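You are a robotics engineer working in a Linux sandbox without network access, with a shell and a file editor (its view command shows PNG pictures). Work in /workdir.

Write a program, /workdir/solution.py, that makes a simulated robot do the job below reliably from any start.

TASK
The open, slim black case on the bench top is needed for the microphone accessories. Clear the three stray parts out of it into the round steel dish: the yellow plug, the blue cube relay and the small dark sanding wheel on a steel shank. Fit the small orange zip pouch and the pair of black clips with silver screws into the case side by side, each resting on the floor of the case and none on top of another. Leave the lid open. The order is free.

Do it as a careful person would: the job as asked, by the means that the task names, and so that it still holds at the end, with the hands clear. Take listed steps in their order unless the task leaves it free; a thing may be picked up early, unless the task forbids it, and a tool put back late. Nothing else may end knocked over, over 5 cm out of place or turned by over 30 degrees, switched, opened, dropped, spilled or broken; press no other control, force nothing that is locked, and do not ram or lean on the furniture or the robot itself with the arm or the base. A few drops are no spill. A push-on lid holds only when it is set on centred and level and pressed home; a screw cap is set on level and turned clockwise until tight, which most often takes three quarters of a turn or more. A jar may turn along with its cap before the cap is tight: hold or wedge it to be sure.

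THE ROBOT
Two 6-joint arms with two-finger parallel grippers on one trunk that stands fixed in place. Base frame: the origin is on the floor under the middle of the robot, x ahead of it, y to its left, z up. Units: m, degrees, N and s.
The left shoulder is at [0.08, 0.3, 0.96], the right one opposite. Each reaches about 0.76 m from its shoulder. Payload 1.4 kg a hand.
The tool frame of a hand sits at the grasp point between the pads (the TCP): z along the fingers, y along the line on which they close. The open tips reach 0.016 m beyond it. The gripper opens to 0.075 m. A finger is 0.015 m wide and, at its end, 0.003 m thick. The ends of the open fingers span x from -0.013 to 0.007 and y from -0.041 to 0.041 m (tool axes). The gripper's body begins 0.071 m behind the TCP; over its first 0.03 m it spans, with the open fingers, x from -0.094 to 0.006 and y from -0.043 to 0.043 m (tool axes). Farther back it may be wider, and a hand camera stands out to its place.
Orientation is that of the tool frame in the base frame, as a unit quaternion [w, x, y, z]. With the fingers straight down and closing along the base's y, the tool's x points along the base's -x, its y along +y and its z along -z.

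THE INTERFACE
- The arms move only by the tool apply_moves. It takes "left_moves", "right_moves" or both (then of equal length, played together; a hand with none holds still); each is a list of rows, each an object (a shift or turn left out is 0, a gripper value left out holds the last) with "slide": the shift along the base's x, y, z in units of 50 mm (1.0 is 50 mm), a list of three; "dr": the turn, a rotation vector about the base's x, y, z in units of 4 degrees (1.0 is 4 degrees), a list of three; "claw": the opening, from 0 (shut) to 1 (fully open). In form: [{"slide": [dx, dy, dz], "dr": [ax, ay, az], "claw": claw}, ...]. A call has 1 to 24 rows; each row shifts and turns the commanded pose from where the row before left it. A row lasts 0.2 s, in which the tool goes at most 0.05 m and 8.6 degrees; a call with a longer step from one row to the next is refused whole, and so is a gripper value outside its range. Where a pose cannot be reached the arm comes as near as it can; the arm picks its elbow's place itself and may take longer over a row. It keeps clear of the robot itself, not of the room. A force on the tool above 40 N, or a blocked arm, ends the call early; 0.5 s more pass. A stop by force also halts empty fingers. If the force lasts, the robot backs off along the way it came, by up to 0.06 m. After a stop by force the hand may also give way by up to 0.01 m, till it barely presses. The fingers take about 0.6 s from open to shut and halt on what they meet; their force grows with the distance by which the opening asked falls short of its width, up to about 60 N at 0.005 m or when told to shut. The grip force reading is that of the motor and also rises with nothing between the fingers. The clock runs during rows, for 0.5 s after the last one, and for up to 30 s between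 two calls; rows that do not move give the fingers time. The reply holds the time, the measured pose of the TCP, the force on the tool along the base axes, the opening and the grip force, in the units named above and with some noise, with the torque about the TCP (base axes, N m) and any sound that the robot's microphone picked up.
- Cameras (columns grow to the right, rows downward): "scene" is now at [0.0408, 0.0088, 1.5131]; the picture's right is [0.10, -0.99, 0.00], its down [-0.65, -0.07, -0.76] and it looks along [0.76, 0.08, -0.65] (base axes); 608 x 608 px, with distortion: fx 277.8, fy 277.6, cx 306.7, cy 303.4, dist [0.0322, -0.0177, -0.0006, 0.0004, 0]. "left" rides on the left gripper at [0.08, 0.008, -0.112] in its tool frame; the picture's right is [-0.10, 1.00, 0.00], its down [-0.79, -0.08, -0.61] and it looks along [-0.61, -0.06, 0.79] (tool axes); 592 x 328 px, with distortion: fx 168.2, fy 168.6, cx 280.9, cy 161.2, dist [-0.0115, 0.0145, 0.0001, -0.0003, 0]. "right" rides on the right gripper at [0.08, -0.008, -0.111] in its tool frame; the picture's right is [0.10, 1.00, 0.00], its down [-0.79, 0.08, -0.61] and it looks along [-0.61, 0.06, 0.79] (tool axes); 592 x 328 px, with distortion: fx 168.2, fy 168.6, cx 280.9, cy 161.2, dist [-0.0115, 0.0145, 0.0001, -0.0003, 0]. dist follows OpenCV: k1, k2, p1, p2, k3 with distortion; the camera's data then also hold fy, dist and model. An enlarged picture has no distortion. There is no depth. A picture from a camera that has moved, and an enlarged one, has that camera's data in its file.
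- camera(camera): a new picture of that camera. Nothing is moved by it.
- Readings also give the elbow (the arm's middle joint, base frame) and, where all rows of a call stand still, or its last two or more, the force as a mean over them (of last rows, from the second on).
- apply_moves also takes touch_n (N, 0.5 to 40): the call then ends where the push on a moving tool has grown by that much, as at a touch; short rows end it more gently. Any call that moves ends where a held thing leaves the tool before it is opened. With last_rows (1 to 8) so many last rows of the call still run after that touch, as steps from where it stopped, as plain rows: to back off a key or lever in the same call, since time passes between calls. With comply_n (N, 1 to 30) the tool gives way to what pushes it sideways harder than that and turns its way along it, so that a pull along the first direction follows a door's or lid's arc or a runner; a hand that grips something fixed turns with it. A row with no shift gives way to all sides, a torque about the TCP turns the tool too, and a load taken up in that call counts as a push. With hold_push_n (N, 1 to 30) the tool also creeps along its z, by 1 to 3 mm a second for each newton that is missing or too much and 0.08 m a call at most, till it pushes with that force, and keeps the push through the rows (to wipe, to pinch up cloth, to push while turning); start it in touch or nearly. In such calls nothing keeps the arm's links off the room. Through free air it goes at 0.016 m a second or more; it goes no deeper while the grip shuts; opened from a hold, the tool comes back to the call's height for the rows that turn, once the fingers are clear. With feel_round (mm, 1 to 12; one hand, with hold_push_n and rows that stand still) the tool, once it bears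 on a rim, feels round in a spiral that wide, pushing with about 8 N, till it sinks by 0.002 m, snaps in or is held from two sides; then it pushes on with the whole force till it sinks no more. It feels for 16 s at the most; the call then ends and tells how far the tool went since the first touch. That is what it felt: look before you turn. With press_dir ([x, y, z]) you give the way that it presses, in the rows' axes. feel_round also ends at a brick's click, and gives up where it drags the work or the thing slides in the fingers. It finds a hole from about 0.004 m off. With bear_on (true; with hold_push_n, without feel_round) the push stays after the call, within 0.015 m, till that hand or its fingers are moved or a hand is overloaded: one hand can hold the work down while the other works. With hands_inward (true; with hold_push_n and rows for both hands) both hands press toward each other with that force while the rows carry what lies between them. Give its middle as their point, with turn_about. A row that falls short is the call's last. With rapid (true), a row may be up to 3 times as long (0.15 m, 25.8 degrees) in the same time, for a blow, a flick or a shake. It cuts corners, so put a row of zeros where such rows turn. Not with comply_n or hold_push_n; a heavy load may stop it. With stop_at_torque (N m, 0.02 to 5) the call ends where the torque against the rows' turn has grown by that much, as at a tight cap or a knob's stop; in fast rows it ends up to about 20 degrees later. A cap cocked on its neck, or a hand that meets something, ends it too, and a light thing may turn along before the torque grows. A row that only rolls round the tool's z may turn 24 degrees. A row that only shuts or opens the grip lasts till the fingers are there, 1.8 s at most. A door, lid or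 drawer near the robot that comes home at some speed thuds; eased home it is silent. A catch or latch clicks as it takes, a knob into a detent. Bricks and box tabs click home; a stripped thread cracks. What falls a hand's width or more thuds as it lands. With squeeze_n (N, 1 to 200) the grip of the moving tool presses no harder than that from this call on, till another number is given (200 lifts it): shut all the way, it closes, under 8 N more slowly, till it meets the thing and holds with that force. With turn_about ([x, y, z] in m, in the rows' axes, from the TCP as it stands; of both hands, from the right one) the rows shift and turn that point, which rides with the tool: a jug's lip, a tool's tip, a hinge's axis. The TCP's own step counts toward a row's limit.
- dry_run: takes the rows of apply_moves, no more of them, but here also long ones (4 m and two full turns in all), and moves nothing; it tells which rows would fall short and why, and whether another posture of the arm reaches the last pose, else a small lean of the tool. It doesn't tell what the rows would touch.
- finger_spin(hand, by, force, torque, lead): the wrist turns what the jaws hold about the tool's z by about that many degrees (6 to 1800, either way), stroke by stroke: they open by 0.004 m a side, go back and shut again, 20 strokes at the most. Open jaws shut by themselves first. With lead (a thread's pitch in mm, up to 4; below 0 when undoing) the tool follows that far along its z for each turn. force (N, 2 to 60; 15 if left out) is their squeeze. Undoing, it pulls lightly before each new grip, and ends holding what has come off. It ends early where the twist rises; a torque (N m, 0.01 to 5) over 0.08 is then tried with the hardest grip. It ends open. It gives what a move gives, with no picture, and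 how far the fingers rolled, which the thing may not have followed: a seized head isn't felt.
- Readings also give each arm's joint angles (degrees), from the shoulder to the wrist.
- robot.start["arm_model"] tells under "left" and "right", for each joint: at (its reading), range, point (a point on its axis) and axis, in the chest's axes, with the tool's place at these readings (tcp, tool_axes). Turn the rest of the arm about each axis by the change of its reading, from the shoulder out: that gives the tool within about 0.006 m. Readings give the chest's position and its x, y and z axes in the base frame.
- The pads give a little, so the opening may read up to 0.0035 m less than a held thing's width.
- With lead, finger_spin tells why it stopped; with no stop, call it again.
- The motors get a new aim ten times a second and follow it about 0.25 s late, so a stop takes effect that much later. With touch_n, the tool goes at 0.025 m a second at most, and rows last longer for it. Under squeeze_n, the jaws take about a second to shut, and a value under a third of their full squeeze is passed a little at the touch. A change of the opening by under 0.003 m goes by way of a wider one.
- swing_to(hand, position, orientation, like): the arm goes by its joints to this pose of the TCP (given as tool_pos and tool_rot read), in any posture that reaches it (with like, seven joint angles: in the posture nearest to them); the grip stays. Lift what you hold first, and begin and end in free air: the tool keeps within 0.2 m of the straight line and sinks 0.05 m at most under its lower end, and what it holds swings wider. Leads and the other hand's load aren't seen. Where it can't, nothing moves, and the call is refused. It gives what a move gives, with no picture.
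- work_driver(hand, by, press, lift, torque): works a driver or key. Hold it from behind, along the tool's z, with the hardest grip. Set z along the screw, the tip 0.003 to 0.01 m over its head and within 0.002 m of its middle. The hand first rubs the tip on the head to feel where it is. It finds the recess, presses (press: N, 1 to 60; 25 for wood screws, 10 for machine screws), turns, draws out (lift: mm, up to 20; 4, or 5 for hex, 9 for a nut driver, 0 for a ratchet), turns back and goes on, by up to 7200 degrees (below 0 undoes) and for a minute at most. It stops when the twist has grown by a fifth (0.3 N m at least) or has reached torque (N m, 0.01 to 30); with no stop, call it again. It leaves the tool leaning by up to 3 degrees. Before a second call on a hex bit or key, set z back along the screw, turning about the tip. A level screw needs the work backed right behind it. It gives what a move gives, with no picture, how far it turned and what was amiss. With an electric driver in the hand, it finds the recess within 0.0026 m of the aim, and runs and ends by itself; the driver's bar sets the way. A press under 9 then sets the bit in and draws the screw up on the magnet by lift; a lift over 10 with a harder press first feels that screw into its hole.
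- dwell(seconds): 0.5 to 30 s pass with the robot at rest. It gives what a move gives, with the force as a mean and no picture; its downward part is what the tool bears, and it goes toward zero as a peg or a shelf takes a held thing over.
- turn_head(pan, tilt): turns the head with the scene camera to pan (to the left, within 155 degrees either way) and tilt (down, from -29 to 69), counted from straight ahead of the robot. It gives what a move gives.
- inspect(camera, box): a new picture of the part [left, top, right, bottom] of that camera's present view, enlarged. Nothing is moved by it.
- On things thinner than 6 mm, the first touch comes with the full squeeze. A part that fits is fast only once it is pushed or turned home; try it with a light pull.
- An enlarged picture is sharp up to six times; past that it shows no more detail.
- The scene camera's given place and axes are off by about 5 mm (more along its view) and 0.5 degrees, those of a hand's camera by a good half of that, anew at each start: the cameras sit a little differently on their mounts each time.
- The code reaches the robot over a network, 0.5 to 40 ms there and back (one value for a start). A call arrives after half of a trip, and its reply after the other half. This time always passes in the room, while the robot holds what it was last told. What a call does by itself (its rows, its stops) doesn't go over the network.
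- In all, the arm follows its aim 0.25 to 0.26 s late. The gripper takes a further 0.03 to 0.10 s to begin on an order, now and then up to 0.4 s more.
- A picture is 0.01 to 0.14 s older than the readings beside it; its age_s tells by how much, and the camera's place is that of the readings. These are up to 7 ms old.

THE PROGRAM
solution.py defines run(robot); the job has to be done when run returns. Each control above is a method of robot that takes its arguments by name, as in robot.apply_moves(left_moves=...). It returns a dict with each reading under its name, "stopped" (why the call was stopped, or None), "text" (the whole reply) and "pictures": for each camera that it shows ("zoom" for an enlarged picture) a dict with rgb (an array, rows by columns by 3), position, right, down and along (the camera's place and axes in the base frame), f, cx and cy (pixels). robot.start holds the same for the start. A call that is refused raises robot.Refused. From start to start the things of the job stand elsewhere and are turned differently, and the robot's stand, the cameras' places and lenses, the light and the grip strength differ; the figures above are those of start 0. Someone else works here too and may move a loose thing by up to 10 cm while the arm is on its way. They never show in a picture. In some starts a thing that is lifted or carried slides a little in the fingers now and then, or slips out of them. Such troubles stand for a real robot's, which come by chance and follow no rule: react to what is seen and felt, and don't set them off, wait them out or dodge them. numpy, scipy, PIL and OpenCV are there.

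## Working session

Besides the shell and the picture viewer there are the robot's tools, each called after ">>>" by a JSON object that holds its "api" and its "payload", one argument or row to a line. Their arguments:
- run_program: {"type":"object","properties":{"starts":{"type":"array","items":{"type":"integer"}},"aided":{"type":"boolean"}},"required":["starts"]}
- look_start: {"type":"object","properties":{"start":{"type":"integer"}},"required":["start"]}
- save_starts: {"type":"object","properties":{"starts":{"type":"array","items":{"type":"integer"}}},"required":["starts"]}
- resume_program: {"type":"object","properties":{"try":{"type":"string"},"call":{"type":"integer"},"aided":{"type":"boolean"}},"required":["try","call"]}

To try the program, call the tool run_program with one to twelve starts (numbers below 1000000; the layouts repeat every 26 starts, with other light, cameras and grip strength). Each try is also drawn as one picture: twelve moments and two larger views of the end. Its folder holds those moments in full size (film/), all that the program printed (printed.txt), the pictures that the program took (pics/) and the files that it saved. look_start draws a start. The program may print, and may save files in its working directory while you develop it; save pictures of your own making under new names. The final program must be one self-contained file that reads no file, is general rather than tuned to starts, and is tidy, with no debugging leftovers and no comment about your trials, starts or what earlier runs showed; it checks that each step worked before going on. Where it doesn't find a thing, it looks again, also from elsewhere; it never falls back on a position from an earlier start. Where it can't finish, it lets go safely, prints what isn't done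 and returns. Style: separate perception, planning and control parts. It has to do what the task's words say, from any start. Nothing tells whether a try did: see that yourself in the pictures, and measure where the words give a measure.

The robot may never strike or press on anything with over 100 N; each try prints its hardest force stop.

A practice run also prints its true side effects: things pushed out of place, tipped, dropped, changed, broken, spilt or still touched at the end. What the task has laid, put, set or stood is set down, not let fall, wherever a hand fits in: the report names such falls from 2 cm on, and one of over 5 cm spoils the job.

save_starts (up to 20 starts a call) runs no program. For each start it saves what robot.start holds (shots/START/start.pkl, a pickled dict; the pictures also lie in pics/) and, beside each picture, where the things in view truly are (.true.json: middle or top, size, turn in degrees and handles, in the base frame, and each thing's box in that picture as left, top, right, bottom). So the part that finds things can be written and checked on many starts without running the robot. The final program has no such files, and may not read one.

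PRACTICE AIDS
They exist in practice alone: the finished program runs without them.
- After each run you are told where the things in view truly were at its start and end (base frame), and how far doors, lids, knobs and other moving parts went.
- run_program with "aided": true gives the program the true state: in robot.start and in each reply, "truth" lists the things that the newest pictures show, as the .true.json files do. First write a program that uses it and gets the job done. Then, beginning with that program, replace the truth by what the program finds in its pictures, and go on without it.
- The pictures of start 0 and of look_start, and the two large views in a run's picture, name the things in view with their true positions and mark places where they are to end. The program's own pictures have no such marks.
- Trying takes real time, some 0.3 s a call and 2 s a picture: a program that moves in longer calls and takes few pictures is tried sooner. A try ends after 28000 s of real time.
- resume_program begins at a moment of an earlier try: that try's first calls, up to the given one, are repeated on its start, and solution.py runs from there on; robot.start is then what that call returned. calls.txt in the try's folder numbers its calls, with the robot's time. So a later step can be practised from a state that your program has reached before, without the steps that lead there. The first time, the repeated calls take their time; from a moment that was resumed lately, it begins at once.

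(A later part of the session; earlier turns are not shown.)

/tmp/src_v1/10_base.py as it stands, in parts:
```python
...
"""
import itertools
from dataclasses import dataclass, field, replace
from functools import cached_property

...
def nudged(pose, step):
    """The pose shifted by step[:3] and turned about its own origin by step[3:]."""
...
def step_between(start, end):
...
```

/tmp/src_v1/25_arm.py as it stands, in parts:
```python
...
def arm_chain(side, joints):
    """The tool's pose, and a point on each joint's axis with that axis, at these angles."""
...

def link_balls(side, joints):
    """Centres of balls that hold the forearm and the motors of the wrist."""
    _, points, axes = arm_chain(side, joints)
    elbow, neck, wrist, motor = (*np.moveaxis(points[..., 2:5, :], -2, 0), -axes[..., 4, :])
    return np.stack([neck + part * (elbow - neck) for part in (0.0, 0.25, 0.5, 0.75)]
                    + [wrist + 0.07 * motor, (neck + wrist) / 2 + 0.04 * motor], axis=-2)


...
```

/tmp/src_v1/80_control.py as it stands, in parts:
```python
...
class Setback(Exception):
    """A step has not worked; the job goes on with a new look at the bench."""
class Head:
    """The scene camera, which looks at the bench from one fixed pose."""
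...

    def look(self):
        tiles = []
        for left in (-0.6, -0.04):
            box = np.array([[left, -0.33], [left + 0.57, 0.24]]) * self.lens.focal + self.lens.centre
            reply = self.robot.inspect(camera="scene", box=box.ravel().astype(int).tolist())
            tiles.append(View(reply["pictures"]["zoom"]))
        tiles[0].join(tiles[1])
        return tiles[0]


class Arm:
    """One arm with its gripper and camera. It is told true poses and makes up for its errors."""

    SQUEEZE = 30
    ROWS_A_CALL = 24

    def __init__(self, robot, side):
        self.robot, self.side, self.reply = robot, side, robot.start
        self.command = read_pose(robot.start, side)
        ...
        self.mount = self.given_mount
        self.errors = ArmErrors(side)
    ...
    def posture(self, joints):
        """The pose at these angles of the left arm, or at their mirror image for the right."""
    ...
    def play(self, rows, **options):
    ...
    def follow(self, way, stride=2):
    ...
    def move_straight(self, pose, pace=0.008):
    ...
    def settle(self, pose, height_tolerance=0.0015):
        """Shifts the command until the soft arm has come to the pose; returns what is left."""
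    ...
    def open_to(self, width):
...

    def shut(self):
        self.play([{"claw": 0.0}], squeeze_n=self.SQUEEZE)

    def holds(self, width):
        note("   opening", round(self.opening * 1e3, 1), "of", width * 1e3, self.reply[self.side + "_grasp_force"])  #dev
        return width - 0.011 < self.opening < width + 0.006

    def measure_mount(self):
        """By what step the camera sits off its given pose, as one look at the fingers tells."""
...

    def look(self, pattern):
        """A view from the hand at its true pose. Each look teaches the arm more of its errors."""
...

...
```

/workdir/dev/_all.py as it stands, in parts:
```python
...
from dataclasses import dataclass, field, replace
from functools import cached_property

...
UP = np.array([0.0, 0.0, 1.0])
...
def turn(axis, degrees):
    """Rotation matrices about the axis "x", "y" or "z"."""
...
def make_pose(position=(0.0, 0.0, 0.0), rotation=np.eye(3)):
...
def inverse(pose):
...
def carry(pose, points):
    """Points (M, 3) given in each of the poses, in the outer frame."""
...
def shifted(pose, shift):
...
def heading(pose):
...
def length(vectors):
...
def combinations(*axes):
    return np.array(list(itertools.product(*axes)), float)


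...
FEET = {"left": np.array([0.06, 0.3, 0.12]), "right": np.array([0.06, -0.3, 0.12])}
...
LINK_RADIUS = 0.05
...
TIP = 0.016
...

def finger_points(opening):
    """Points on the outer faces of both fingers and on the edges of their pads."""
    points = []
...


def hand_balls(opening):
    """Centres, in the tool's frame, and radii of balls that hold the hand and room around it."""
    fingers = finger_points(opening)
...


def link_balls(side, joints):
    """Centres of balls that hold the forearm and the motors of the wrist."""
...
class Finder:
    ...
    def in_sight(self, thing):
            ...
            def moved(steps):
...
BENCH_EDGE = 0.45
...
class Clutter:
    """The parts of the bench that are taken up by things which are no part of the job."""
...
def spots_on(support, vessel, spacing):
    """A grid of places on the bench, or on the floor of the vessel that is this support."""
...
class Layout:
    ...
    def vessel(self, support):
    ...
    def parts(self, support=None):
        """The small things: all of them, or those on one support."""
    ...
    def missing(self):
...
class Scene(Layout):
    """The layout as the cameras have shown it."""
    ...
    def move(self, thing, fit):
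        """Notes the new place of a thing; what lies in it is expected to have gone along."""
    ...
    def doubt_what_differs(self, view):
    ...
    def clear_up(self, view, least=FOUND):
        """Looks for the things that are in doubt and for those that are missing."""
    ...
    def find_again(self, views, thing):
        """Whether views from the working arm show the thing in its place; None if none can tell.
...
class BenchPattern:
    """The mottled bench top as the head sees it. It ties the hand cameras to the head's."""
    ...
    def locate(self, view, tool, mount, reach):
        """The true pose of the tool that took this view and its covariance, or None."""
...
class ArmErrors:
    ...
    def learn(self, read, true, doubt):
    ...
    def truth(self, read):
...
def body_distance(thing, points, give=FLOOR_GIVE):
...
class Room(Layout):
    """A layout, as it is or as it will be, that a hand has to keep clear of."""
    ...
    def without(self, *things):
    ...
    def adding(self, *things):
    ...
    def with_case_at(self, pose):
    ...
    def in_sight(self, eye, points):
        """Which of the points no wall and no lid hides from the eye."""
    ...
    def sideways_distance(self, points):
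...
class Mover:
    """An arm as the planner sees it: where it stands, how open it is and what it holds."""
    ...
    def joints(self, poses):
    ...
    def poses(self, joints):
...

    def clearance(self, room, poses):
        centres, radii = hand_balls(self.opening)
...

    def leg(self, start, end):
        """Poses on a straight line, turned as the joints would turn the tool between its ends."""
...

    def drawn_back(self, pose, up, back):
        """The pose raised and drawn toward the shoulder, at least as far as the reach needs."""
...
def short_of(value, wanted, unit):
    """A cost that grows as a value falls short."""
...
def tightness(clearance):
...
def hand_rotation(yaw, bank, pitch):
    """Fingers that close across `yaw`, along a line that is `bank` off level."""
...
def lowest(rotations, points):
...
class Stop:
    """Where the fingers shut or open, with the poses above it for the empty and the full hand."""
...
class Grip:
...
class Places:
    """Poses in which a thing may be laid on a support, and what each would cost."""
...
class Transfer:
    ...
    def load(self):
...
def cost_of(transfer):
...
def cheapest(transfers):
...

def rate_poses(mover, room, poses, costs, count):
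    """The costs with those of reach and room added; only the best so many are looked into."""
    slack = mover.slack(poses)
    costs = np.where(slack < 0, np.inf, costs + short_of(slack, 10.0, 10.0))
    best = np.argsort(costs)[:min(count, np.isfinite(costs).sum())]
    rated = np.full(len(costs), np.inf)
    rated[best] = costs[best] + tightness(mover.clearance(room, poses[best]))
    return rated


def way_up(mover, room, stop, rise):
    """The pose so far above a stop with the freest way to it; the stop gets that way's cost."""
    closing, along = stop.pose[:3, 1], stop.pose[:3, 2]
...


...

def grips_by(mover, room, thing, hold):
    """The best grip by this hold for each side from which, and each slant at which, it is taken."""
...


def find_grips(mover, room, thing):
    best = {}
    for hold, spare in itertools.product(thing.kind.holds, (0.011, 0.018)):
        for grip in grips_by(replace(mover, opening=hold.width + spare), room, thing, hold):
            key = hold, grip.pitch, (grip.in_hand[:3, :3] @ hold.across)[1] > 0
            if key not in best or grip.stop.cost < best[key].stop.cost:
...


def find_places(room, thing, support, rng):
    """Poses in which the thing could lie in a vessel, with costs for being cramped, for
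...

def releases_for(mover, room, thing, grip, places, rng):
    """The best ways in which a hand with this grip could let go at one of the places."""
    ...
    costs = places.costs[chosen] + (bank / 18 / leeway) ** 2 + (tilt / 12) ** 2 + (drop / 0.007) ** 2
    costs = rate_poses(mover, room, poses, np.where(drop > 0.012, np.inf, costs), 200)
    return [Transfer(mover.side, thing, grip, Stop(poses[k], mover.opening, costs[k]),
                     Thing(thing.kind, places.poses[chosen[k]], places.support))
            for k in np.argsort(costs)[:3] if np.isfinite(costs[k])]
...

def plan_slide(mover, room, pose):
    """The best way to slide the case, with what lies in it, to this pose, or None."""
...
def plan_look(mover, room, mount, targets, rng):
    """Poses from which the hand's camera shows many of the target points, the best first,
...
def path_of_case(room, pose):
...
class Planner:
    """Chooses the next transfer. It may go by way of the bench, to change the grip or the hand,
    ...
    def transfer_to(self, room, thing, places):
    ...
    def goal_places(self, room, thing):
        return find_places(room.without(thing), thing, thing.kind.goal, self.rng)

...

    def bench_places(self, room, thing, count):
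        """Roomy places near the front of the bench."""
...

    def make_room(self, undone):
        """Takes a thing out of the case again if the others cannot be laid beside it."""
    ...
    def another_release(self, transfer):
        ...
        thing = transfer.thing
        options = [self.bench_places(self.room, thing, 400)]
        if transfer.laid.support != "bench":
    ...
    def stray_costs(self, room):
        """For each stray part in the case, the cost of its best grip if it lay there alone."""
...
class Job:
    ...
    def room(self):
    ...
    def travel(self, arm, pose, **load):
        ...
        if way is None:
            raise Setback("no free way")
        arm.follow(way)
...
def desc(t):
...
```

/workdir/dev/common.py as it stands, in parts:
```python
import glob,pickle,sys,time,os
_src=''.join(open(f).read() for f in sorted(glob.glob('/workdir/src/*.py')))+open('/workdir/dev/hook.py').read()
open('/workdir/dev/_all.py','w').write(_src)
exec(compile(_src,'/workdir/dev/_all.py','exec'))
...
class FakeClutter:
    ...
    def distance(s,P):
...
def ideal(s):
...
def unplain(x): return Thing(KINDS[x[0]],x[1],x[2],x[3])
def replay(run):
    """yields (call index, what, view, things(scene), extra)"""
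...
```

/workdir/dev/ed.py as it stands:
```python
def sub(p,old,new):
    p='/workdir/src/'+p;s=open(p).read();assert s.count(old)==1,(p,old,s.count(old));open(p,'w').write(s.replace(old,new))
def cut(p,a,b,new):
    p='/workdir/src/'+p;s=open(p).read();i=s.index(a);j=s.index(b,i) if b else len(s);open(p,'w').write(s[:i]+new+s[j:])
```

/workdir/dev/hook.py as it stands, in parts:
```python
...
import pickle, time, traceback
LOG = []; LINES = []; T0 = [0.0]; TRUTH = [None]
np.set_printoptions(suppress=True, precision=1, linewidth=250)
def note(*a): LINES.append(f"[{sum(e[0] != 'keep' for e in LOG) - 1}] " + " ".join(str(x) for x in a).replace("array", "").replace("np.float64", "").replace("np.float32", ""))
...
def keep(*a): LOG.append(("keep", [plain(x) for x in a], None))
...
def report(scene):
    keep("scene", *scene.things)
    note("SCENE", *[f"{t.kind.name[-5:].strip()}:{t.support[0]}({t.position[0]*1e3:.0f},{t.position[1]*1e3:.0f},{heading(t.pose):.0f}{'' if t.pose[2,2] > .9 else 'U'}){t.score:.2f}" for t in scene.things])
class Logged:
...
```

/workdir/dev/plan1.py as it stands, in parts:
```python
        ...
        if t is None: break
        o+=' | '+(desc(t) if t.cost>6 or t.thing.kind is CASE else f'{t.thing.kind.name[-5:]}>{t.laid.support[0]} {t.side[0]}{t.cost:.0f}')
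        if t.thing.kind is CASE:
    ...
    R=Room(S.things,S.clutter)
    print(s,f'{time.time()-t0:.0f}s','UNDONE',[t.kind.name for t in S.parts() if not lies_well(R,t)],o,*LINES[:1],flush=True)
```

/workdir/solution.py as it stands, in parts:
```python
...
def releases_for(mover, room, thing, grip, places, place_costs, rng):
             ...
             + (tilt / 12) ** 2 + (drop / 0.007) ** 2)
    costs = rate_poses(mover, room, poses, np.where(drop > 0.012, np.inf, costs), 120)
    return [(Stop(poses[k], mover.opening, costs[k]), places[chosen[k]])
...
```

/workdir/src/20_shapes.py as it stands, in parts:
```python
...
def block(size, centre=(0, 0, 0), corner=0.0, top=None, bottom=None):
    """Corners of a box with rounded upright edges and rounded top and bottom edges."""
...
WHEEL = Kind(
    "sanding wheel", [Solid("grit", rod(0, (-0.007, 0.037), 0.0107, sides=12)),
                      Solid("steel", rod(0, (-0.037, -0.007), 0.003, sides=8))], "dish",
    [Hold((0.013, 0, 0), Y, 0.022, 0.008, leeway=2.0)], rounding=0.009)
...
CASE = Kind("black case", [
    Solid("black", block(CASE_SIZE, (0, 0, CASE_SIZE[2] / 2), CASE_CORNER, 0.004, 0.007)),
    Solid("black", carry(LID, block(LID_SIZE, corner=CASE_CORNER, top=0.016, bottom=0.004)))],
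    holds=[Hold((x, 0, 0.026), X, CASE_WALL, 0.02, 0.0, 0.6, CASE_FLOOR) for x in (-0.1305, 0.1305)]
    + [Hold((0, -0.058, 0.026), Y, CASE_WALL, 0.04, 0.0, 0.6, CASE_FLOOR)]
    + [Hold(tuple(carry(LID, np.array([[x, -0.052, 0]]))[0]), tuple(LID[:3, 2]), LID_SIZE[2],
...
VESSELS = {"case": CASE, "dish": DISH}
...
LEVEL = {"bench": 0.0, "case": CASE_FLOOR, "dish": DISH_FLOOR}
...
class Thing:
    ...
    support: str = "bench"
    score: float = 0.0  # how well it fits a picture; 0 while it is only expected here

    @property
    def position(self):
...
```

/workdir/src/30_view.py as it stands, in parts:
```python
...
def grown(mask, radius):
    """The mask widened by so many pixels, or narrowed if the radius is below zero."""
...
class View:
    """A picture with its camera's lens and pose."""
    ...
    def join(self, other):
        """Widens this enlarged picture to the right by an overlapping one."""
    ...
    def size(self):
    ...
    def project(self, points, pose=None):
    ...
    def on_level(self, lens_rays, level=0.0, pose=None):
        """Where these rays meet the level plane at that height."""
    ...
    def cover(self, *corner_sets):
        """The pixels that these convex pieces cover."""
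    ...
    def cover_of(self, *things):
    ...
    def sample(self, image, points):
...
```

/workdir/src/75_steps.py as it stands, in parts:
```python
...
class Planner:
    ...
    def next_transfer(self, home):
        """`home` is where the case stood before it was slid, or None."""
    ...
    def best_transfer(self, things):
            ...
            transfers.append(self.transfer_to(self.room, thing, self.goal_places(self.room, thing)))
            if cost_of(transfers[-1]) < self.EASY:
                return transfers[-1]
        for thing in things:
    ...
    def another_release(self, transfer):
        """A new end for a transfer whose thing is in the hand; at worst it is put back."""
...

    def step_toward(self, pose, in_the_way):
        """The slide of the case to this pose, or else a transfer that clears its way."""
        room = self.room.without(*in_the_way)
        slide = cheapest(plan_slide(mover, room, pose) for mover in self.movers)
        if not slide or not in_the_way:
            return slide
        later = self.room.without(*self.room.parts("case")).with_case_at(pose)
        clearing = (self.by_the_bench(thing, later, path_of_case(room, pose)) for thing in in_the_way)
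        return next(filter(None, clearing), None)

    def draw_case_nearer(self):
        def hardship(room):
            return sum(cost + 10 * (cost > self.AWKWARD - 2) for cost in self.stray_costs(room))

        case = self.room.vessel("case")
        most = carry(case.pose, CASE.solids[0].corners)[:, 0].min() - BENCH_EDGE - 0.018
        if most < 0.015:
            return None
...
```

```bash
cd /workdir/dev && cat > plan2.py <<'E'
from common import *
rng=np.random.default_rng(0)
s=int(sys.argv[1]);S=ideal(s);R=Room(S.things,S.clutter);P=Planner([Mover(k,make_pose()) for k in FEET],R,rng)
c=R.vessel('case');most = carry(c.pose, CASE.solids[0].corners)[:, 0].min() - BENCH_EDGE - 0.018
pose=shifted(c.pose,[-most,0,0]);print(pose[:2,3],heading(pose))
for m in P.movers:
    t=plan_slide(m,R.without(*R.parts('bench')),pose);print('slide',t and (desc(t),t.grip.hold.point))
L=R.with_case_at(pose);print(P.stray_costs(L))
L=L.without(*L.parts())
for th in R.parts('bench')[:2]:
    pl=P.bench_places(R.adding(*path_of_case(R,pose)),th,400);print(th.kind.name,len(pl.poses),np.histogram(pl.poses[:,1,3],np.arange(-.3,.51,.1))[0])
    for k in range(0,len(pl.poses),max(1,len(pl.poses)//8)):
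        t2=Thing(th.kind,pl.poses[k]);t0=time.time();t=P.transfer_to(L.adding(t2),t2,P.goal_places(L,t2));print('  ',t2.position[:2],round(heading(t2.pose)),t and desc(t),round(time.time()-t0,1))
E
export OMP_NUM_THREADS=1 OPENBLAS_NUM_THREADS=1; python3 plan2.py 10 > /tmp/a & python3 plan2.py 5 >/tmp/b; wait; cat /tmp/a /tmp/b
```

```text
[0.55 0.21] 98.0
slide (' case>bench(546,206) l 1.7+1.7 [b10 t31 w28|b10 t31]', (np.float64(0.0), np.float64(0.09715483263804664), np.float64(0.14015576505489385)))
slide (' case>bench(546,206) r 12.2+12.1 [b-25 t63 w28|b-25 t63]', (np.float64(-0.08), np.float64(0.09715483263804664), np.float64(0.14015576505489385)))
[np.float64(1.4381334494843214), np.float64(0.15116809723504018), np.float64(1.4572231257884556)]
orange pouch 219 [179  15  15   3   0   0   0   7]
   [ 0.54 -0.26] -97 None 0.4
   [ 0.55 -0.29] -30 None 0.2
   [ 0.55 -0.28] -80 None 0.4
   [ 0.51 -0.18] -63 pouch>case(551,148) l 2.1+3.1 [b0 t45 w40|b3 t42] 1.7
   [ 0.56 -0.25] -125 None 0.3
   [ 0.52 -0.24] -51 None 0.4
   [0.51 0.41] -80 pouch>case(540,162) l 3.4+8.0 [b5 t16 w40|b-2 t17] 1.2
   [ 0.58 -0.28] 83 None 0.3
   [ 0.55 -0.29] 91 None 0.3
black clip 400 [223  52  63  42   0   0   0  20]
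   [ 0.5  -0.19] -47  clip>case(572,130) l 3.4+2.1 [b0 t50 w26|b-4 t46] 1.6
   [0.57 0.01] -176  clip>case(542,129) l 2.6+10.6 [b5 t45 w26|b-3 t41] 1.9
   [ 0.51 -0.24] 151 None 0.3
   [ 0.5 -0.3] -88 None 0.5
   [0.5  0.01] 120  clip>case(533,279) l 5.5+4.5 [b20 t22 w26|b0 t11] 1.7
   [ 0.54 -0.29] 77 None 0.4
   [0.51 0.01] 9  clip>case(569,130) l 2.3+8.2 [b10 t31 w26|b5 t34] 1.5
   [ 0.5 -0.3] 170 None 0.2
[0.53 0.08] 92.0
slide (' case>bench(534,83) l 4.0+4.1 [b-15 t25 w28|b-15 t25]', (np.float64(0.08), np.float64(0.09715483263804664), np.float64(0.14015576505489385)))
slide (' case>bench(534,83) r 5.1+5.1 [b-15 t61 w28|b-15 t61]', (np.float64(-0.08), np.float64(0.09715483263804664), np.float64(0.14015576505489385)))
[np.float64(1.7782661998787341), np.float64(0.2147780954394038), np.float64(2.2707674404123015)]
orange pouch 72 [ 6  0  0  0  0 23 37  6]
   [0.5  0.32] 101 pouch>case(539,145) l 2.9+7.7 [b-10 t11 w40|b-5 t6] 1.9
   [0.52 0.28] -20 pouch>case(533,139) l 0.6+1.1 [b0 t35 w40|b1 t34] 0.8
   [ 0.52 -0.29] -4 pouch>case(546,22) r 0.9+1.7 [b0 t30 w40|b-7 t33] 0.7
   [0.53 0.29] 94 pouch>case(548,146) l 0.4+0.7 [b5 t7 w40|b8 t11] 0.4
   [0.52 0.29] -134 pouch>case(527,139) l 6.4+1.2 [b-10 t31 w40|b-4 t31] 0.7
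   [0.5  0.39] 91 pouch>case(533,133) l 0.6+3.0 [b0 t30 w40|b1 t29] 1.1
   [0.52 0.32] -76 pouch>case(530,136) l 0.3+3.8 [b5 t11 w40|b0 t11] 1.1
   [0.53 0.3 ] 99 pouch>case(536,145) l 0.4+3.3 [b5 t11 w40|b-4 t11] 0.9
black clip 183 [ 33  16   0   0   0  12 106  16]
   [0.53 0.32] -38  clip>case(541,160) l 2.3+4.5 [b5 t45 w26|b3 t44] 1.1
   [0.51 0.35] -75  clip>case(552,101) l 0.4+2.9 [b5 t21 w26|b-3 t20] 1.1
   [0.51 0.33] -63  clip>case(511,156) l 0.3+3.8 [b5 t11 w26|b2 t9] 1.2
   [0.54 0.3 ] -28  clip>case(553,8) l 1.4+2.7 [b0 t45 w26|b5 t48] 1.1
   [0.53 0.3 ] -39  clip>case(549,16) l 1.5+2.6 [b5 t40 w26|b2 t40] 1.1
   [0.5  0.39] 99  clip>case(521,130) l 0.7+2.2 [b5 t30 w26|b-4 t28] 1.1
   [ 0.56 -0.28] -6  clip>case(541,1) r 1.5+1.5 [b5 t25 w26|b-9 t31] 0.6
   [0.5  0.32] -172  clip>case(544,160) l 0.5+1.7 [b0 t35 w26|b3 t34] 1.2
   [ 0.57 -0.17] 117 None 0.1
```

```bash
cd /workdir/dev && python3 - <<'E'
from ed import *
cut('60_room.py','    def clearance(self','    def leg(','''    def clearance(self, room, poses, stride=1):
        """The room around the arm at each pose; with a stride, a quicker bound from above."""
        centres, radii = (values[::-stride] for values in hand_balls(self.opening))
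        links = link_balls(self.side, self.joints(poses))[..., ::stride, :]
        points = np.concatenate([carry(poses, np.vstack([centres, self.load])),
                                 carry(self.stand, links)], axis=-2)
        radii = np.concatenate([radii, np.zeros(len(self.load)), [LINK_RADIUS] * links.shape[-2]])
        return np.minimum((room.distance(points) - radii).min(axis=-1), room.AMPLE)

''')
sub('25_arm.py','def hand_balls(','@cache\ndef hand_balls(')
sub('25_arm.py','def finger_points(','@cache\ndef finger_points(')
sub('10_base.py','import cached_property','import cache, cached_property')
cut('70_plan.py','def rate_poses(','def way_up(','''def rate_poses(mover, room, poses, costs, count):
    """The costs with those of reach and room added; only the best so many are looked into."""
    slack = mover.slack(poses)
    rated = costs = np.where(slack < 0, np.inf, costs + short_of(slack, 10.0, 10.0))
    for share, stride in ((6, 11), (1, 1)):
        best = np.argsort(rated)[:min(share * count, np.isfinite(rated).sum())]
        rated = np.full(len(costs), np.inf)
        rated[best] = costs[best] + tightness(mover.clearance(room, poses[best], stride))
    return rated


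''')
cut('70_plan.py','def grips_by(','def find_grips(','''def grips_by(thing, hold, opening, rate=lambda poses, costs: costs):
    """The best grip by this hold for each side from which, and each slant at which, it is taken."""
    across = thing.pose[:3, :3] @ hold.across
    if abs(across[2]) > 0.3:
        return
    square = np.degrees(np.arctan2(across[1], across[0])) - 90
    groups = (1, -1), range(-60, 61, 5)
    side, pitch, skew, bank, aside = combinations(
        *groups, (-15, 0, 15), range(-30, 31, 5), (-1, 0, 1) if hold.play else (0,)).T
    yaw, slope = square + 90 * (1 - side), side * np.degrees(np.arcsin(across[2]))
    rotations = hand_rotation(yaw + skew, slope + bank, pitch)
    points = carry(thing.pose, np.array([hold.point])) + np.outer(aside * hold.play,
                                                                  turn("z", square)[:, 0])
    tip, up_the_pad = np.array([0.001, 0.0, TIP]), np.array([-0.35, 0.0, -1.0])
    tip_height = (LEVEL[thing.support] + hold.floor + 0.002
                  - lowest(rotations, finger_points(hold.width) - tip))
    depth = np.minimum((points[:, 2] - tip_height) / (rotations[:, 2] @ up_the_pad), 0.02)
    pads = tip + np.outer(depth, up_the_pad)
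    poses = make_pose(points - (rotations @ pads[..., None])[..., 0], rotations)
    costs = (hold.cost + (bank / 10 / hold.leeway) ** 2 + (skew / 11 / min(hold.leeway, 1)) ** 2
             + (pitch / 50) ** 2 + 0.5 * aside**2 + short_of(depth, 0.006, 0.003))
    costs = rate(poses, np.where(depth < 0.002, np.inf, costs))
    by_group = costs.reshape(len(groups[0]) * len(groups[1]), -1)
    for k in by_group.argmin(axis=1) + np.arange(0, by_group.size, by_group.shape[1]):
        if np.isfinite(costs[k]):
            squared = hand_rotation(yaw[k], slope[k], pitch[k])
            in_hand = inverse(make_pose(points[k] - squared @ pads[k], squared)) @ thing.pose
            yield Grip(Stop(poses[k], opening, costs[k]), hold, pitch[k], in_hand)


''')
sub('70_plan.py','''        for grip in grips_by(replace(mover, opening=hold.width + spare), room, thing, hold):
''','''        rate = partial(rate_poses, replace(mover, opening=hold.width + spare), room, count=1000)
        for grip in grips_by(thing, hold, hold.width + spare, rate):
''')
sub('10_base.py','import cache, cached_property','import cache, cached_property, partial')
sub('10_base.py','''    return np.array(list(itertools.product(*axes)), float)''','''    return np.stack(np.meshgrid(*axes, indexing="ij"), axis=-1).reshape(-1, len(axes)).astype(float)''')
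cut('70_plan.py','def find_places(','def releases_for(','''def ease_of_reach(movers, room, points, rng):
    """For each point, the share of ways to hold a hand in which it gets there."""
    rotations = hand_rotation(rng.uniform(-150, 150, 60), 0.0, rng.uniform(-10, 55, 60))
    poses = make_pose(points[:, None], rotations).reshape(-1, 4, 4)
    costs = [rate_poses(replace(mover, opening=0.0), room, poses, np.zeros(len(poses)), 3000)
             for mover in movers]
    return np.isfinite(costs).reshape(len(movers), len(points), -1).mean(axis=(0, 2))


def find_places(movers, room, thing, support, rng):
    """Poses in which the thing could lie in a vessel, with costs for being cramped, for
    lying askew in the case and for using up room that is easy to reach."""
    vessel = room.vessel(support)
    spots, yaws = spots_on(support, vessel, 0.003), rng.uniform(0, 360, 6000)
    rotations = turn("z", yaws + heading(vessel.pose) - heading(thing.pose)) @ thing.pose[:3, :3]
    poses = make_pose(rng.choice(spots, len(yaws)) + UP * thing.kind.depth(rotations[0]), rotations)
    clearance = room.sideways_distance(carry(poses, thing.kind.skin)).min(axis=1)
    clearance -= 0.002 if support == "dish" else 0.008
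    costs = short_of(clearance, 0.007, 0.006) + (support == "case") * np.sin(np.radians(2 * yaws)) ** 2
    poses, costs = poses[clearance > 0][:1200], costs[clearance > 0][:1200]
    probes = spots_on(support, vessel, 0.012) + UP * 0.02
    ease = np.sqrt(ease_of_reach(movers, room.without(*room.parts()), probes, rng)) + 0.01
    free = room.sideways_distance(probes - UP * 0.01).clip(0.001, None)
    beside = body_distance(Thing(thing.kind, make_pose()), carry(inverse(poses), probes - UP * 0.01))
    left = np.clip(beside, 0.0, free) ** 2 @ ease / (free**2 @ ease)
    return Places(support, poses, costs + 5 * (left.max(initial=0) - left))


''')
sub('70_plan.py','np.inf, costs), 200)','np.inf, costs), 120)')
sub('70_plan.py','''def plan_slide(''','''def onward_costs(mover, room, thing, poses, goals, rng):
    """For each pose of the thing, about what it would cost to take it from there to a goal."""
    if not len(poses) or not len(goals.poses):
        return np.full(len(poses), np.inf)
    transfers = [transfer for hold in thing.kind.holds
                 for grip in grips_by(thing, hold, hold.width + 0.018)
                 for transfer in releases_for(mover, room, thing, grip, goals, rng)[:1]]
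    costs = [rate_poses(replace(mover, opening=transfer.grip.stop.opening), room,
                        poses @ inverse(transfer.grip.in_hand), np.full(len(poses), transfer.cost), 150)
             for transfer in transfers]
    return np.min(costs + [np.full(len(poses), np.inf)], axis=0)


def plan_slide(''')
sub('70_plan.py','''                     Thing(thing.kind, places.poses[chosen[k]], places.support))''','''                     Thing(thing.kind, places.poses[chosen[k]], places.support, 0.0, thing.moves + 1))''')
sub('20_shapes.py','''only expected here
''','''only expected here
    moves: int = 0      # how often it has been laid down
''')
sub('75_steps.py','find_places(room.without','find_places(self.movers, room.without')
cut('75_steps.py','    def bench_places(','    def make_room(','''    def bench_places(self, room, thing):
        """Roomy places near the front of the bench."""
        yaws = self.rng.uniform(0, 360, 8000)
        spots = self.rng.uniform([BENCH_EDGE + 0.025, -0.3, 0], [BENCH_EDGE + 0.13, 0.5, 0], (8000, 3))
        poses = make_pose(spots + UP * thing.kind.depth(thing.pose[:3, :3]),
                          turn("z", yaws) @ thing.pose[:3, :3])
        skins = carry(poses, thing.kind.skin)
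        to_edge = skins[..., 0].min(axis=1) - BENCH_EDGE - (0.02 if thing.kind is WHEEL else 0.0)
        clearance = np.minimum(room.without(thing).sideways_distance(skins).min(axis=1), to_edge)
        carried = sum(length(spots - each.position) for each in (thing, room.vessel(thing.kind.goal)))
        costs = short_of(clearance, 0.03, 0.015) + 3 * (carried - carried.min())
        roomy = np.flatnonzero(clearance > 0.015)[:1500]
        return Places("bench", poses[roomy], costs[roomy])

    def by_the_bench(self, thing, later, keep_free=()):
        """A transfer to a place on the bench from which, in the later room, it gets to its goal."""
        goals = self.goal_places(later, thing)
        places = self.bench_places(self.room.adding(*keep_free), thing)
        costs = places.costs + self.DETOUR * (1 + 2 * thing.moves) + np.min(
            [onward_costs(mover, later.without(thing), thing, places.poses, goals, self.rng)
             for mover in self.movers], axis=0)
        good = costs < costs.min(initial=np.inf) + 6
        return self.transfer_to(self.room, thing, Places("bench", places.poses[good], costs[good]))

''')
sub('75_steps.py','self.bench_places(self.room, thing, 400)]','self.bench_places(self.room, thing)]')
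E
cat > /workdir/dev/par.sh <<'E'
#!/bin/bash
# par.sh script args... : one process per arg, two at a time
export OMP_NUM_THREADS=1 OPENBLAS_NUM_THREADS=1; s=$1; shift; cd /workdir/dev
printf "%s\n" "$@" | xargs -P2 -n1 timeout 300 python3 $s
E
chmod +x par.sh; sed -i "s/open('\/workdir\/dev\/_all.py','w').write(_src)/open('\/workdir\/dev\/_all.py','w').write(_src)/" common.py; sed -i 's/t.cost>6 or/t.cost>(10 if t.laid.support=="bench" else 7) or/; s/,\*LINES\[:1\]//' plan1.py; ./par.sh plan1.py 10 24 5 15 20 25 0 7
```

```text
24 29s UNDONE []  | pouch>bench(542,-6) l 6.2+9.4 [b5 t35 w40|b8 t35] |  clip>b l5 |  case>bench(605,148) l 2.8+2.8 [b0 t45 w9|b0 t45] |  plug>d r5 | relay>b l6 | relay>d r1 | wheel>bench(498,-104) l 2.6+8.0 [b-5 t45 w22|b6 t39] | wheel>d r3 | pouch>c l3 |  clip>c l3 |  clip>case(566,124) l 0.5+9.2 [b0 t35 w26|b1 t34] |  case>bench(690,148) l 3.4+3.4 [b5 t25 w9|b5 t25]
10 55s UNDONE ['blue relay', 'sanding wheel', 'yellow plug', 'orange pouch', 'black clip', 'black clip']  |  clip>b l6 |  clip>b l9
5 68s UNDONE []  |  clip>b l7 | pouch>b l10 |  clip>b l7 |  case>bench(534,83) l 4.0+4.1 [b-15 t25 w28|b-15 t25] |  plug>dish(606,-181) r 6.4+0.9 [b-10 t36 w26|b-2 t38] | relay>dish(576,-141) r 7.7+1.1 [b-15 t42 w28|b-4 t45] | wheel>dish(550,-181) l 1.5+12.9 [b5 t35 w22|b-5 t51] | pouch>c l3 |  clip>c l6 |  clip>case(510,117) l 0.9+7.3 [b0 t45 w26|b-1 t44] |  case>bench(664,83) l 3.7+3.5 [b-15 t21 w28|b-15 t21]
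15 97s UNDONE ['black clip']  |  clip>b l7 | pouch>bench(518,384) l 3.5+7.8 [b-10 t31 w40|b8 t30] |  clip>b l8 |  case>bench(551,172) r 3.4+3.4 [b-10 t56 w28|b-10 t56] |  plug>dish(656,-128) r 8.2+0.9 [b-10 t46 w26|b-0 t41] | wheel>bench(511,-159) l 2.4+8.1 [b-10 t41 w22|b6 t45] | wheel>d r3 | relay>bench(482,-162) l 3.6+9.9 [b10 t31 w28|b9 t41] | relay>d r4 | pouch>bench(518,400) l 1.3+12.7 [b0 t40 w40|b-4 t40] | pouch>bench(509,432) l 4.0+21.6 [b-5 t30 w40|b20 t36] | pouch>bench(507,456) l 1.0+26.1 [b0 t35 w40|b1 t35] | pouch>bench(521,421) l 6.1+32.3 [b5 t50 w40|b-7 t48] | pouch>bench(516,386) l 2.9+38.3 [b0 t40 w40|b13 t47] | pouch>bench(519,384) l 3.6+41.8 [b0 t45 w40|b-1 t41] | pouch>bench(523,-194) l 1.3+59.8 [b0 t45 w40|b7 t51] | pouch>c r6 |  clip>c l3
25 55s UNDONE ['orange pouch']  |  clip>b l4 |  clip>b l5 |  case>bench(604,156) l 2.7+2.7 [b0 t45 w9|b0 t45] | relay>d l4 |  plug>d l6 | wheel>d l7 |  clip>c l1 |  clip>c l3 |  clip>bench(574,38) l 0.7+16.5 [b0 t40 w26|b1 t40] |  clip>c l1 |  clip>bench(534,29) l 0.6+17.6 [b0 t25 w26|b0 t25] |  clip>c l2 |  clip>bench(579,33) l 0.7+28.7 [b0 t40 w26|b4 t40] |  clip>c l1 |  clip>bench(537,36) l 0.8+30.2 [b0 t25 w26|b1 t27] |  clip>c l2 |  clip>bench(563,43) l 0.7+40.6 [b0 t40 w26|b-1 t42] |  clip>c l1
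0 13s UNDONE []  | relay>b l5 | relay>d r1 |  plug>b l8 |  plug>d r2 | wheel>bench(520,18) l 5.6+6.2 [b-25 t25 w22|b11 t11] | wheel>d r3 | pouch>c l3 |  clip>c l1 |  clip>c l1
20 125s UNDONE ['black clip']  | pouch>b l9 |  clip>b l6 |  clip>b l7 |  case>bench(547,197) l 3.3+3.4 [b-10 t27 w28|b-10 t27] | wheel>dish(571,-133) l 4.0+5.6 [b-5 t40 w22|b-10 t53] | relay>bench(489,-70) l 1.8+9.3 [b5 t30 w28|b-1 t32] | relay>d r2 |  plug>bench(492,-57) l 1.7+13.5 [b5 t30 w26|b-2 t28] |  plug>d r2 | pouch>bench(517,387) l 0.4+10.8 [b0 t30 w40|b0 t30] | pouch>bench(518,389) l 0.7+17.6 [b0 t40 w40|b-1 t37] | pouch>case(534,248) l 1.2+11.2 [b0 t30 w40|b-1 t28] |  clip>bench(509,-10) r 0.3+11.1 [b0 t25 w26|b1 t24] |  clip>case(576,118) l 0.8+10.7 [b0 t35 w26|b-0 t34] |  clip>bench(511,406) l 0.4+14.7 [b0 t30 w26|b-2 t32] |  clip>bench(507,419) l 0.6+20.8 [b0 t35 w26|b-1 t34] |  clip>bench(493,381) l 0.5+26.7 [b0 t30 w26|b-11 t30] |  clip>bench(505,432) l 1.4+31.2 [b-5 t35 w26|b1 t36]
7 23s UNDONE []  |  clip>b l4 |  case>bench(619,150) l 5.2+4.8 [b15 t29 w9|b15 t29] | relay>d l3 |  plug>d l4 | wheel>dish(519,-168) l 4.0+4.0 [b10 t41 w22|b-8 t51] | pouch>c l2 |  clip>c l3 |  clip>c l3 |  case>bench(660,150) l 1.9+2.6 [b-10 t22 w9|b-10 t22]
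```

```bash
cd /workdir/dev && python3 - <<'E'
from ed import *
sub('75_steps.py','''            if cost_of(transfers[-1]) < self.EASY:
''','''            if cost_of(transfers[-1]) < self.EASY * (1 + 1.5 * thing.moves):
''')
cut('75_steps.py','    def step_toward(','    def draw_case_nearer','''    def step_toward(self, pose, in_the_way):
        """The slide of the case to this pose, or else a transfer of a thing that lies in its
        way or that would be hard to get at afterwards."""
        room = self.room.without(*in_the_way)
        slide = cheapest(plan_slide(mover, room, pose) for mover in self.movers)
        if not slide:
            return None
        later = room.without(*room.parts("case")).with_case_at(pose)
        for thing in sorted(self.room.parts("bench"), key=lambda thing: -thing.kind.radius):
            if thing in in_the_way or not thing.moves and 2 * self.EASY < cost_of(
                    self.transfer_to(later, thing, self.goal_places(later, thing))):
                clearing = self.by_the_bench(thing, later, path_of_case(room, pose))
                if clearing or thing in in_the_way:
                    return clearing
        return slide

''')
cut('80_control.py','    def look(self):','class Arm:','''    def look(self, arms=()):
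        """An enlarged view of the bench, in which these arms count as hiding what they cover."""
        tiles = []
        for left in (-0.66, -0.07):
            box = np.array([[left, -0.34], [left + 0.6, 0.26]]) * self.lens.focal + self.lens.centre
            reply = self.robot.inspect(camera="scene", box=box.ravel().astype(int).tolist())
            tiles.append(View(reply["pictures"]["zoom"]))
        view = tiles[0]
        view.join(tiles[1])
        view.hidden = ((view.on_level(view.all_rays)[..., 0] < BENCH_EDGE)
                       | view.cover(*[piece for arm in arms for piece in arm.bulk()]))
        keep("head", np.packbits(view.hidden))  #dev
        return view


''')
cut('80_control.py','    def look(self, pattern)',None,'''    def look(self, pattern, load=()):
        """A view from the hand at its true pose. Each look teaches the arm more of its errors."""
        view = View(self.robot.camera(camera=self.side)["pictures"][self.side])
        read = view.pose @ inverse(self.given_mount)
        reach = 34 if len(self.errors.postures) < 3 else 12
        fix = pattern.locate(view, self.errors.truth(read), self.mount, reach)
        note("   fix", None if fix is None else (step_between(self.errors.truth(read), fix[0])[:3] * 1e3, np.sqrt(np.diag(fix[1]))[:3] * 1e3))  #dev
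        if fix:
            self.errors.learn(read, *fix)
        tool = self.errors.truth(read)
        view.pose = tool @ self.mount
        view.hidden = grown(view.cover(*[carry(tool, piece)
                                         for piece in [*hand_pieces(self.opening), *load]]), 3)
        keep("hand", view.pose, np.packbits(view.hidden))  #dev
        return view

    def look_closer(self, view, points):
        """An enlarged view of the part of a view that shows these points."""
        pixels = view.project(points)
        box = np.clip([pixels.min(axis=0) - 35, pixels.max(axis=0) + 35], 0, view.size[::-1])
        reply = self.robot.inspect(camera=self.side, box=box.ravel().astype(int).tolist())
        closer = View(reply["pictures"]["zoom"])
        closer.pose = view.pose
        closer.hidden = view.sample(~view.hidden, carry(view.pose, closer.all_rays)) < 0.99
        keep("hand", closer.pose, np.packbits(closer.hidden))  #dev
        return closer

    def bulk(self):
        """Convex pieces that hold the whole arm, with room to spare."""
        mover, cube = self.mover, combinations(*[(-1, 1)] * 3)
        joints = carry(mover.stand, arm_chain(self.side, mover.joints(self.pose))[1])
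        hand = [*hand_pieces(self.opening), block((0.22, 0.07, 0.07), (0.012, 0, -0.122))]
        return [(points[:, None] + spare * cube).reshape(-1, 3) for points, spare in
                [(joints[k:k + 2], 0.055) for k in range(4)]
                + [(carry(self.pose, piece), 0.012) for piece in hand]]


''')
sub('25_arm.py','def link_balls(','''def hand_pieces(opening):
    """Convex pieces, in the tool's frame, that make up the fingers and the gripper's body."""
    fingers = finger_points(opening)
    return [fingers[(side * fingers[:, 1] > 0) & (np.abs(fingers[:, 2] - z) < 0.021)]
            for side in (-1, 1) for z in (-0.003, -0.041)
            ] + [block((0.104, 0.15, 0.13), (-0.044, 0, -0.124))]


def link_balls(''')
sub('80_control.py','''    def shut(self):
        self.play([{"claw": 0.0}], squeeze_n=self.SQUEEZE)
''','''    def shut(self, squeeze):
        self.play([{"claw": 0.0}], squeeze_n=squeeze)
''')
sub('80_control.py','    SQUEEZE = 30\n','')
sub('80_control.py','return width - 0.011 < self.opening','return max(width - 0.011, 0.003) < self.opening')
E
cat > ../src/90_job.py <<'E'
# ======================================================================================
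# The job
# ======================================================================================

PARKED = (38, 95, 95, 75, 0, 0)
CALIBRATING = ((-22, 58, 43, 70, -3, 65), (-12, 82, 72, 75, 0, 0), (-26, 57, 46, 53, 3, -66),
               (-27, 72, 59, 73, 3, -64), (-40, 70, 60, 70, 0, 30), (-38, 60, 45, 60, 0, -40))


class Job:
    ROUNDS = 36
    SQUEEZE, CASE_SQUEEZE = 30, 20

    def __init__(self, robot):
        self.arms = {side: Arm(robot, side) for side in FEET}
        self.head = Head(robot)
        self.scene = Scene()
        self.pattern = None
        self.calibrated = set()
        self.home_of_case = None  # where the case stood before it was slid
        self.false_alarms = 0
        self.rng = np.random.default_rng(0)

    @property
    def room(self):
        return Room(self.scene.things, self.scene.clutter)

    @property
    def planner(self):
        return Planner([arm.mover for arm in self.arms.values()], self.room, self.rng)

    def travel(self, arm, pose, **load):
        way = replace(arm.mover, **load).way(self.room, arm.pose, pose)
        if way is None:
            raise Setback("no free way")
        arm.follow(way)

    def park(self, arm):
        for _ in range(4):
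            try:
                if length(step_between(arm.pose, arm.posture(PARKED))[:3]) > 0.04:
                    self.travel(arm, arm.posture(PARKED))
                return
            except Setback:
                note("   park failed")  #dev
                with suppress(Setback):
                    arm.move_straight(arm.mover.drawn_back(arm.pose, 0.04, 0.0))

    def calibrate(self, arm):
        """Finds where the hand's camera sits, and how the arm's true pose differs from the read."""
        def visits(postures):
            for joints in postures:
                with suppress(Setback):
                    if arm.mover.clearance(self.room, arm.posture(joints)[None])[0] > 0.025:
                        self.travel(arm, arm.posture(joints))
                        yield

        steps = [arm.measure_mount() for _ in itertools.islice(visits(CALIBRATING), 3)]
        arm.mount = nudged(arm.given_mount, np.median(steps or [np.zeros(6)], axis=0))
        for _ in visits(CALIBRATING):
            arm.look(self.pattern)
            if len(arm.errors.postures) >= 4:
                break
        self.calibrated.add(arm.side)

    def survey(self):
        """Looks at the bench with the head, and with a hand where the head cannot see."""
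        view, scene = self.head.look(), self.scene
        scene.doubt_what_differs(view)
        scene.clear_up(view)
        explained = view.cover_of(*scene.things)
        scene.clutter = scene.clutter or Clutter(view, explained)
        self.pattern = BenchPattern(view, explained)
        report(scene)  #dev
        self.look_from_elsewhere(view)
        report(scene)  #dev

    def look_from_elsewhere(self, head_view):
        scene, arm = self.scene, self.arms["left"]
        unseen = np.vstack([spots_on(name, scene.vessel(name), 0.015) for name in VESSELS]) + 0.008 * UP
        unseen = unseen[~self.room.in_sight(head_view.eye, unseen)]
        for _ in range(3):
            doubted = [carry(t.pose, t.kind.skin) + 0.003 * UP for t in scene.parts() if not t.score]
            targets = np.vstack(doubted + [unseen if scene.missing() else unseen[:0]])
            if not len(targets):
                break
            if arm.side not in self.calibrated:
                self.calibrate(arm)
            for pose, shown in plan_look(arm.mover, self.room, arm.mount, targets, self.rng):
                with suppress(Setback):
                    self.travel(arm, pose)
                    note("LOOK", shown.mean().round(2), pose[:3, 3] * 1e3)  #dev
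                    scene.clear_up(arm.look_closer(arm.look(self.pattern), targets[shown]))
                    break

    def glance(self, arm, target, load=()):
        """Makes sure from above the target that neither it nor anything near it has moved."""
        views = [arm.look(self.pattern, load), self.head.look([arm])]
        keep("check", target, *self.scene.things)  #dev
        for thing in self.scene.things:
            if thing is target or (thing.support == "bench" and length(thing.position - arm.pose[:3, 3]) < 0.3):
                before = thing.pose
                in_place = self.scene.find_again(views, thing)
                if thing.pose is not before:
                    raise Setback(f"the {thing.kind.name} has moved")
                if thing is target and in_place is False and self.false_alarms < 1:
                    self.false_alarms += 1
                    thing.score = 0.0
                    raise Setback(f"the {thing.kind.name} is not to be seen")
        self.false_alarms = 0

    def grasp(self, arm, plan, squeeze):
        stop = plan.grip.stop
        arm.open_to(stop.opening)
        self.travel(arm, stop.above_empty)
        arm.settle(stop.above_empty, 0.01)
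        self.glance(arm, plan.thing)
        plan.thing.score = 0.0
        arm.move_straight(stop.pose)
        arm.settle(stop.pose)
        arm.shut(squeeze)
        if not arm.holds(plan.grip.hold.width):
            self.let_go(arm, stop)
            raise Setback(f"the fingers have missed the {plan.thing.kind.name}")

    def let_go(self, arm, stop):
        arm.open_to(max(stop.opening, arm.opening + 0.008))
        arm.move_straight(stop.above_empty)

    def slide_case(self, arm, plan):
        self.grasp(arm, plan, self.CASE_SQUEEZE)
        if self.home_of_case is None:
            self.home_of_case = plan.thing.pose
        arm.robot.camera(camera="scene")  #dev
        arm.move_straight(plan.release.pose, pace=0.005)
        arm.robot.camera(camera="scene")  #dev
        arm.settle(plan.release.pose, 0.003)
        self.scene.move(plan.thing, plan.laid)
        arm.robot.camera(camera="scene")  #dev
        self.let_go(arm, plan.release)

    def carry_over(self, arm, plan):
        self.grasp(arm, plan, self.SQUEEZE)
        self.scene.things.remove(plan.thing)
        width = plan.grip.hold.width
        with suppress(Setback):
            arm.move_straight(plan.grip.stop.above_full)
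        for _ in range(4):
            if not arm.holds(width):
                raise Setback(f"the {plan.thing.kind.name} has slipped")
            try:
                self.travel(arm, plan.release.above_full, load=plan.load)
                arm.settle(plan.release.above_full, 0.01)
                self.glance(arm, self.scene.vessel(plan.laid.support), [plan.load])
                arm.move_straight(plan.release.pose)
                arm.settle(shifted(plan.release.pose, -0.002 * UP))
                if arm.holds(width):
                    break
            except Setback as setback:
                note("SETBACK carrying", setback)  #dev
                if arm.holds(width):
                    plan = self.planner.another_release(plan)
        self.scene.things.append(plan.laid)
        self.let_go(arm, plan.release)

    def run(self):
        for arm in self.arms.values():
            arm.follow(arm.mover.leg(arm.pose, arm.posture(PARKED)))
        for _ in range(self.ROUNDS):
            self.survey()
            plan = self.planner.next_transfer(self.home_of_case)
            while plan and plan.side not in self.calibrated:
                self.park(self.arms["left"])
                self.calibrate(self.arms[plan.side])
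                plan = self.planner.next_transfer(self.home_of_case)
            if plan is None:
                break
            note("PLAN", desc(plan))  #dev
            arm = self.arms[plan.side]
            for other in self.arms.values():
                if other is not arm:
                    self.park(other)
            try:
                (self.slide_case if plan.thing.kind is CASE else self.carry_over)(arm, plan)
            except Setback as setback:
                note("SETBACK", setback)  #dev
            self.park(arm)
        for arm in self.arms.values():
            self.park(arm)


def run(robot):
    Job(robot).run()
E
python3 - <<'E'
from ed import *
sub('10_base.py','import itertools\n','import itertools\nfrom contextlib import suppress\n')
p='/workdir/dev/hook.py';s=open(p).read()
s=s.replace('''    note("SCENE", *[f"{t.kind.name[-5:].strip()}:{t.support[0]}({t.position[0]*1e3:.0f},{t.position[1]*1e3:.0f},{heading(t.pose):.0f}{'' if t.pose[2,2] > .9 else 'U'}){t.score:.2f}" for t in scene.things])''',
'''    now = [f"{t.kind.name[-5:].strip()}:{t.support[0]}({t.position[0]*1e3:.0f},{t.position[1]*1e3:.0f},{heading(t.pose):.0f}{'' if t.pose[2,2] > .9 else 'U'}){t.score:.2f}" for t in scene.things]
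    new = [x for x in now if x not in PREV] + ["MISSING " + k.name for k in scene.missing()]; PREV[:] = now
    if new: note("SCENE", *new)''').replace("LOG = [];","PREV = []; LOG = [];")
open(p,'w').write(s)
p='/workdir/dev/common.py';s=open(p).read()
s=s[:s.index('def replay(')]+'''def loadlog(run): return pickle.load(open(sorted(glob.glob(f'/workdir/runs/{run}/log.pkl' if '_' in run else f'/workdir/runs/*_start{run}/log.pkl'))[-1],'rb'))
def replay(run):
    """yields (call index, what, views, things, truth)"""
    L=loadlog(run);i=-1;zs=[];scene=[];vs=[];truth=None
    for n,k,r in L:
        if n!='keep':
            i+=1
            if n=='inspect' and k['camera']=='scene': zs.append(r['pictures']['zoom'])
            elif n=='inspect': pic=r['pictures']['zoom']
            elif n=='camera': pic=r['pictures'][k['camera']]
        elif k[0] in('head','hand'):
            if k[0]=='head': v=View(zs[-2]);v.join(View(zs[-1]))
            else: v=View(pic);v.pose=k[1]
            v.hidden=np.unpackbits(k[-1])[:v.size[0]*v.size[1]].reshape(v.size)>0;vs=vs[-1:]+[v];yield i,k[0],vs,scene
        elif k[0]=='scene': scene=[unplain(x) for x in k[1:]];yield i,'scene',vs,scene
        elif k[0]=='check':
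            sc=[unplain(x) for x in k[2:]]
            for t in sc: t.target=k[1] is not None and np.allclose(t.pose,k[1][1])
            yield i,'check',vs,sc
def label(im,t): cv2.putText(im,str(t),(4,16),0,.55,(0,255,255),1,cv2.LINE_AA);return im
'''
open(p,'w').write(s)
E
cd ..; python3 build.py
```

```text
1962 lines
```

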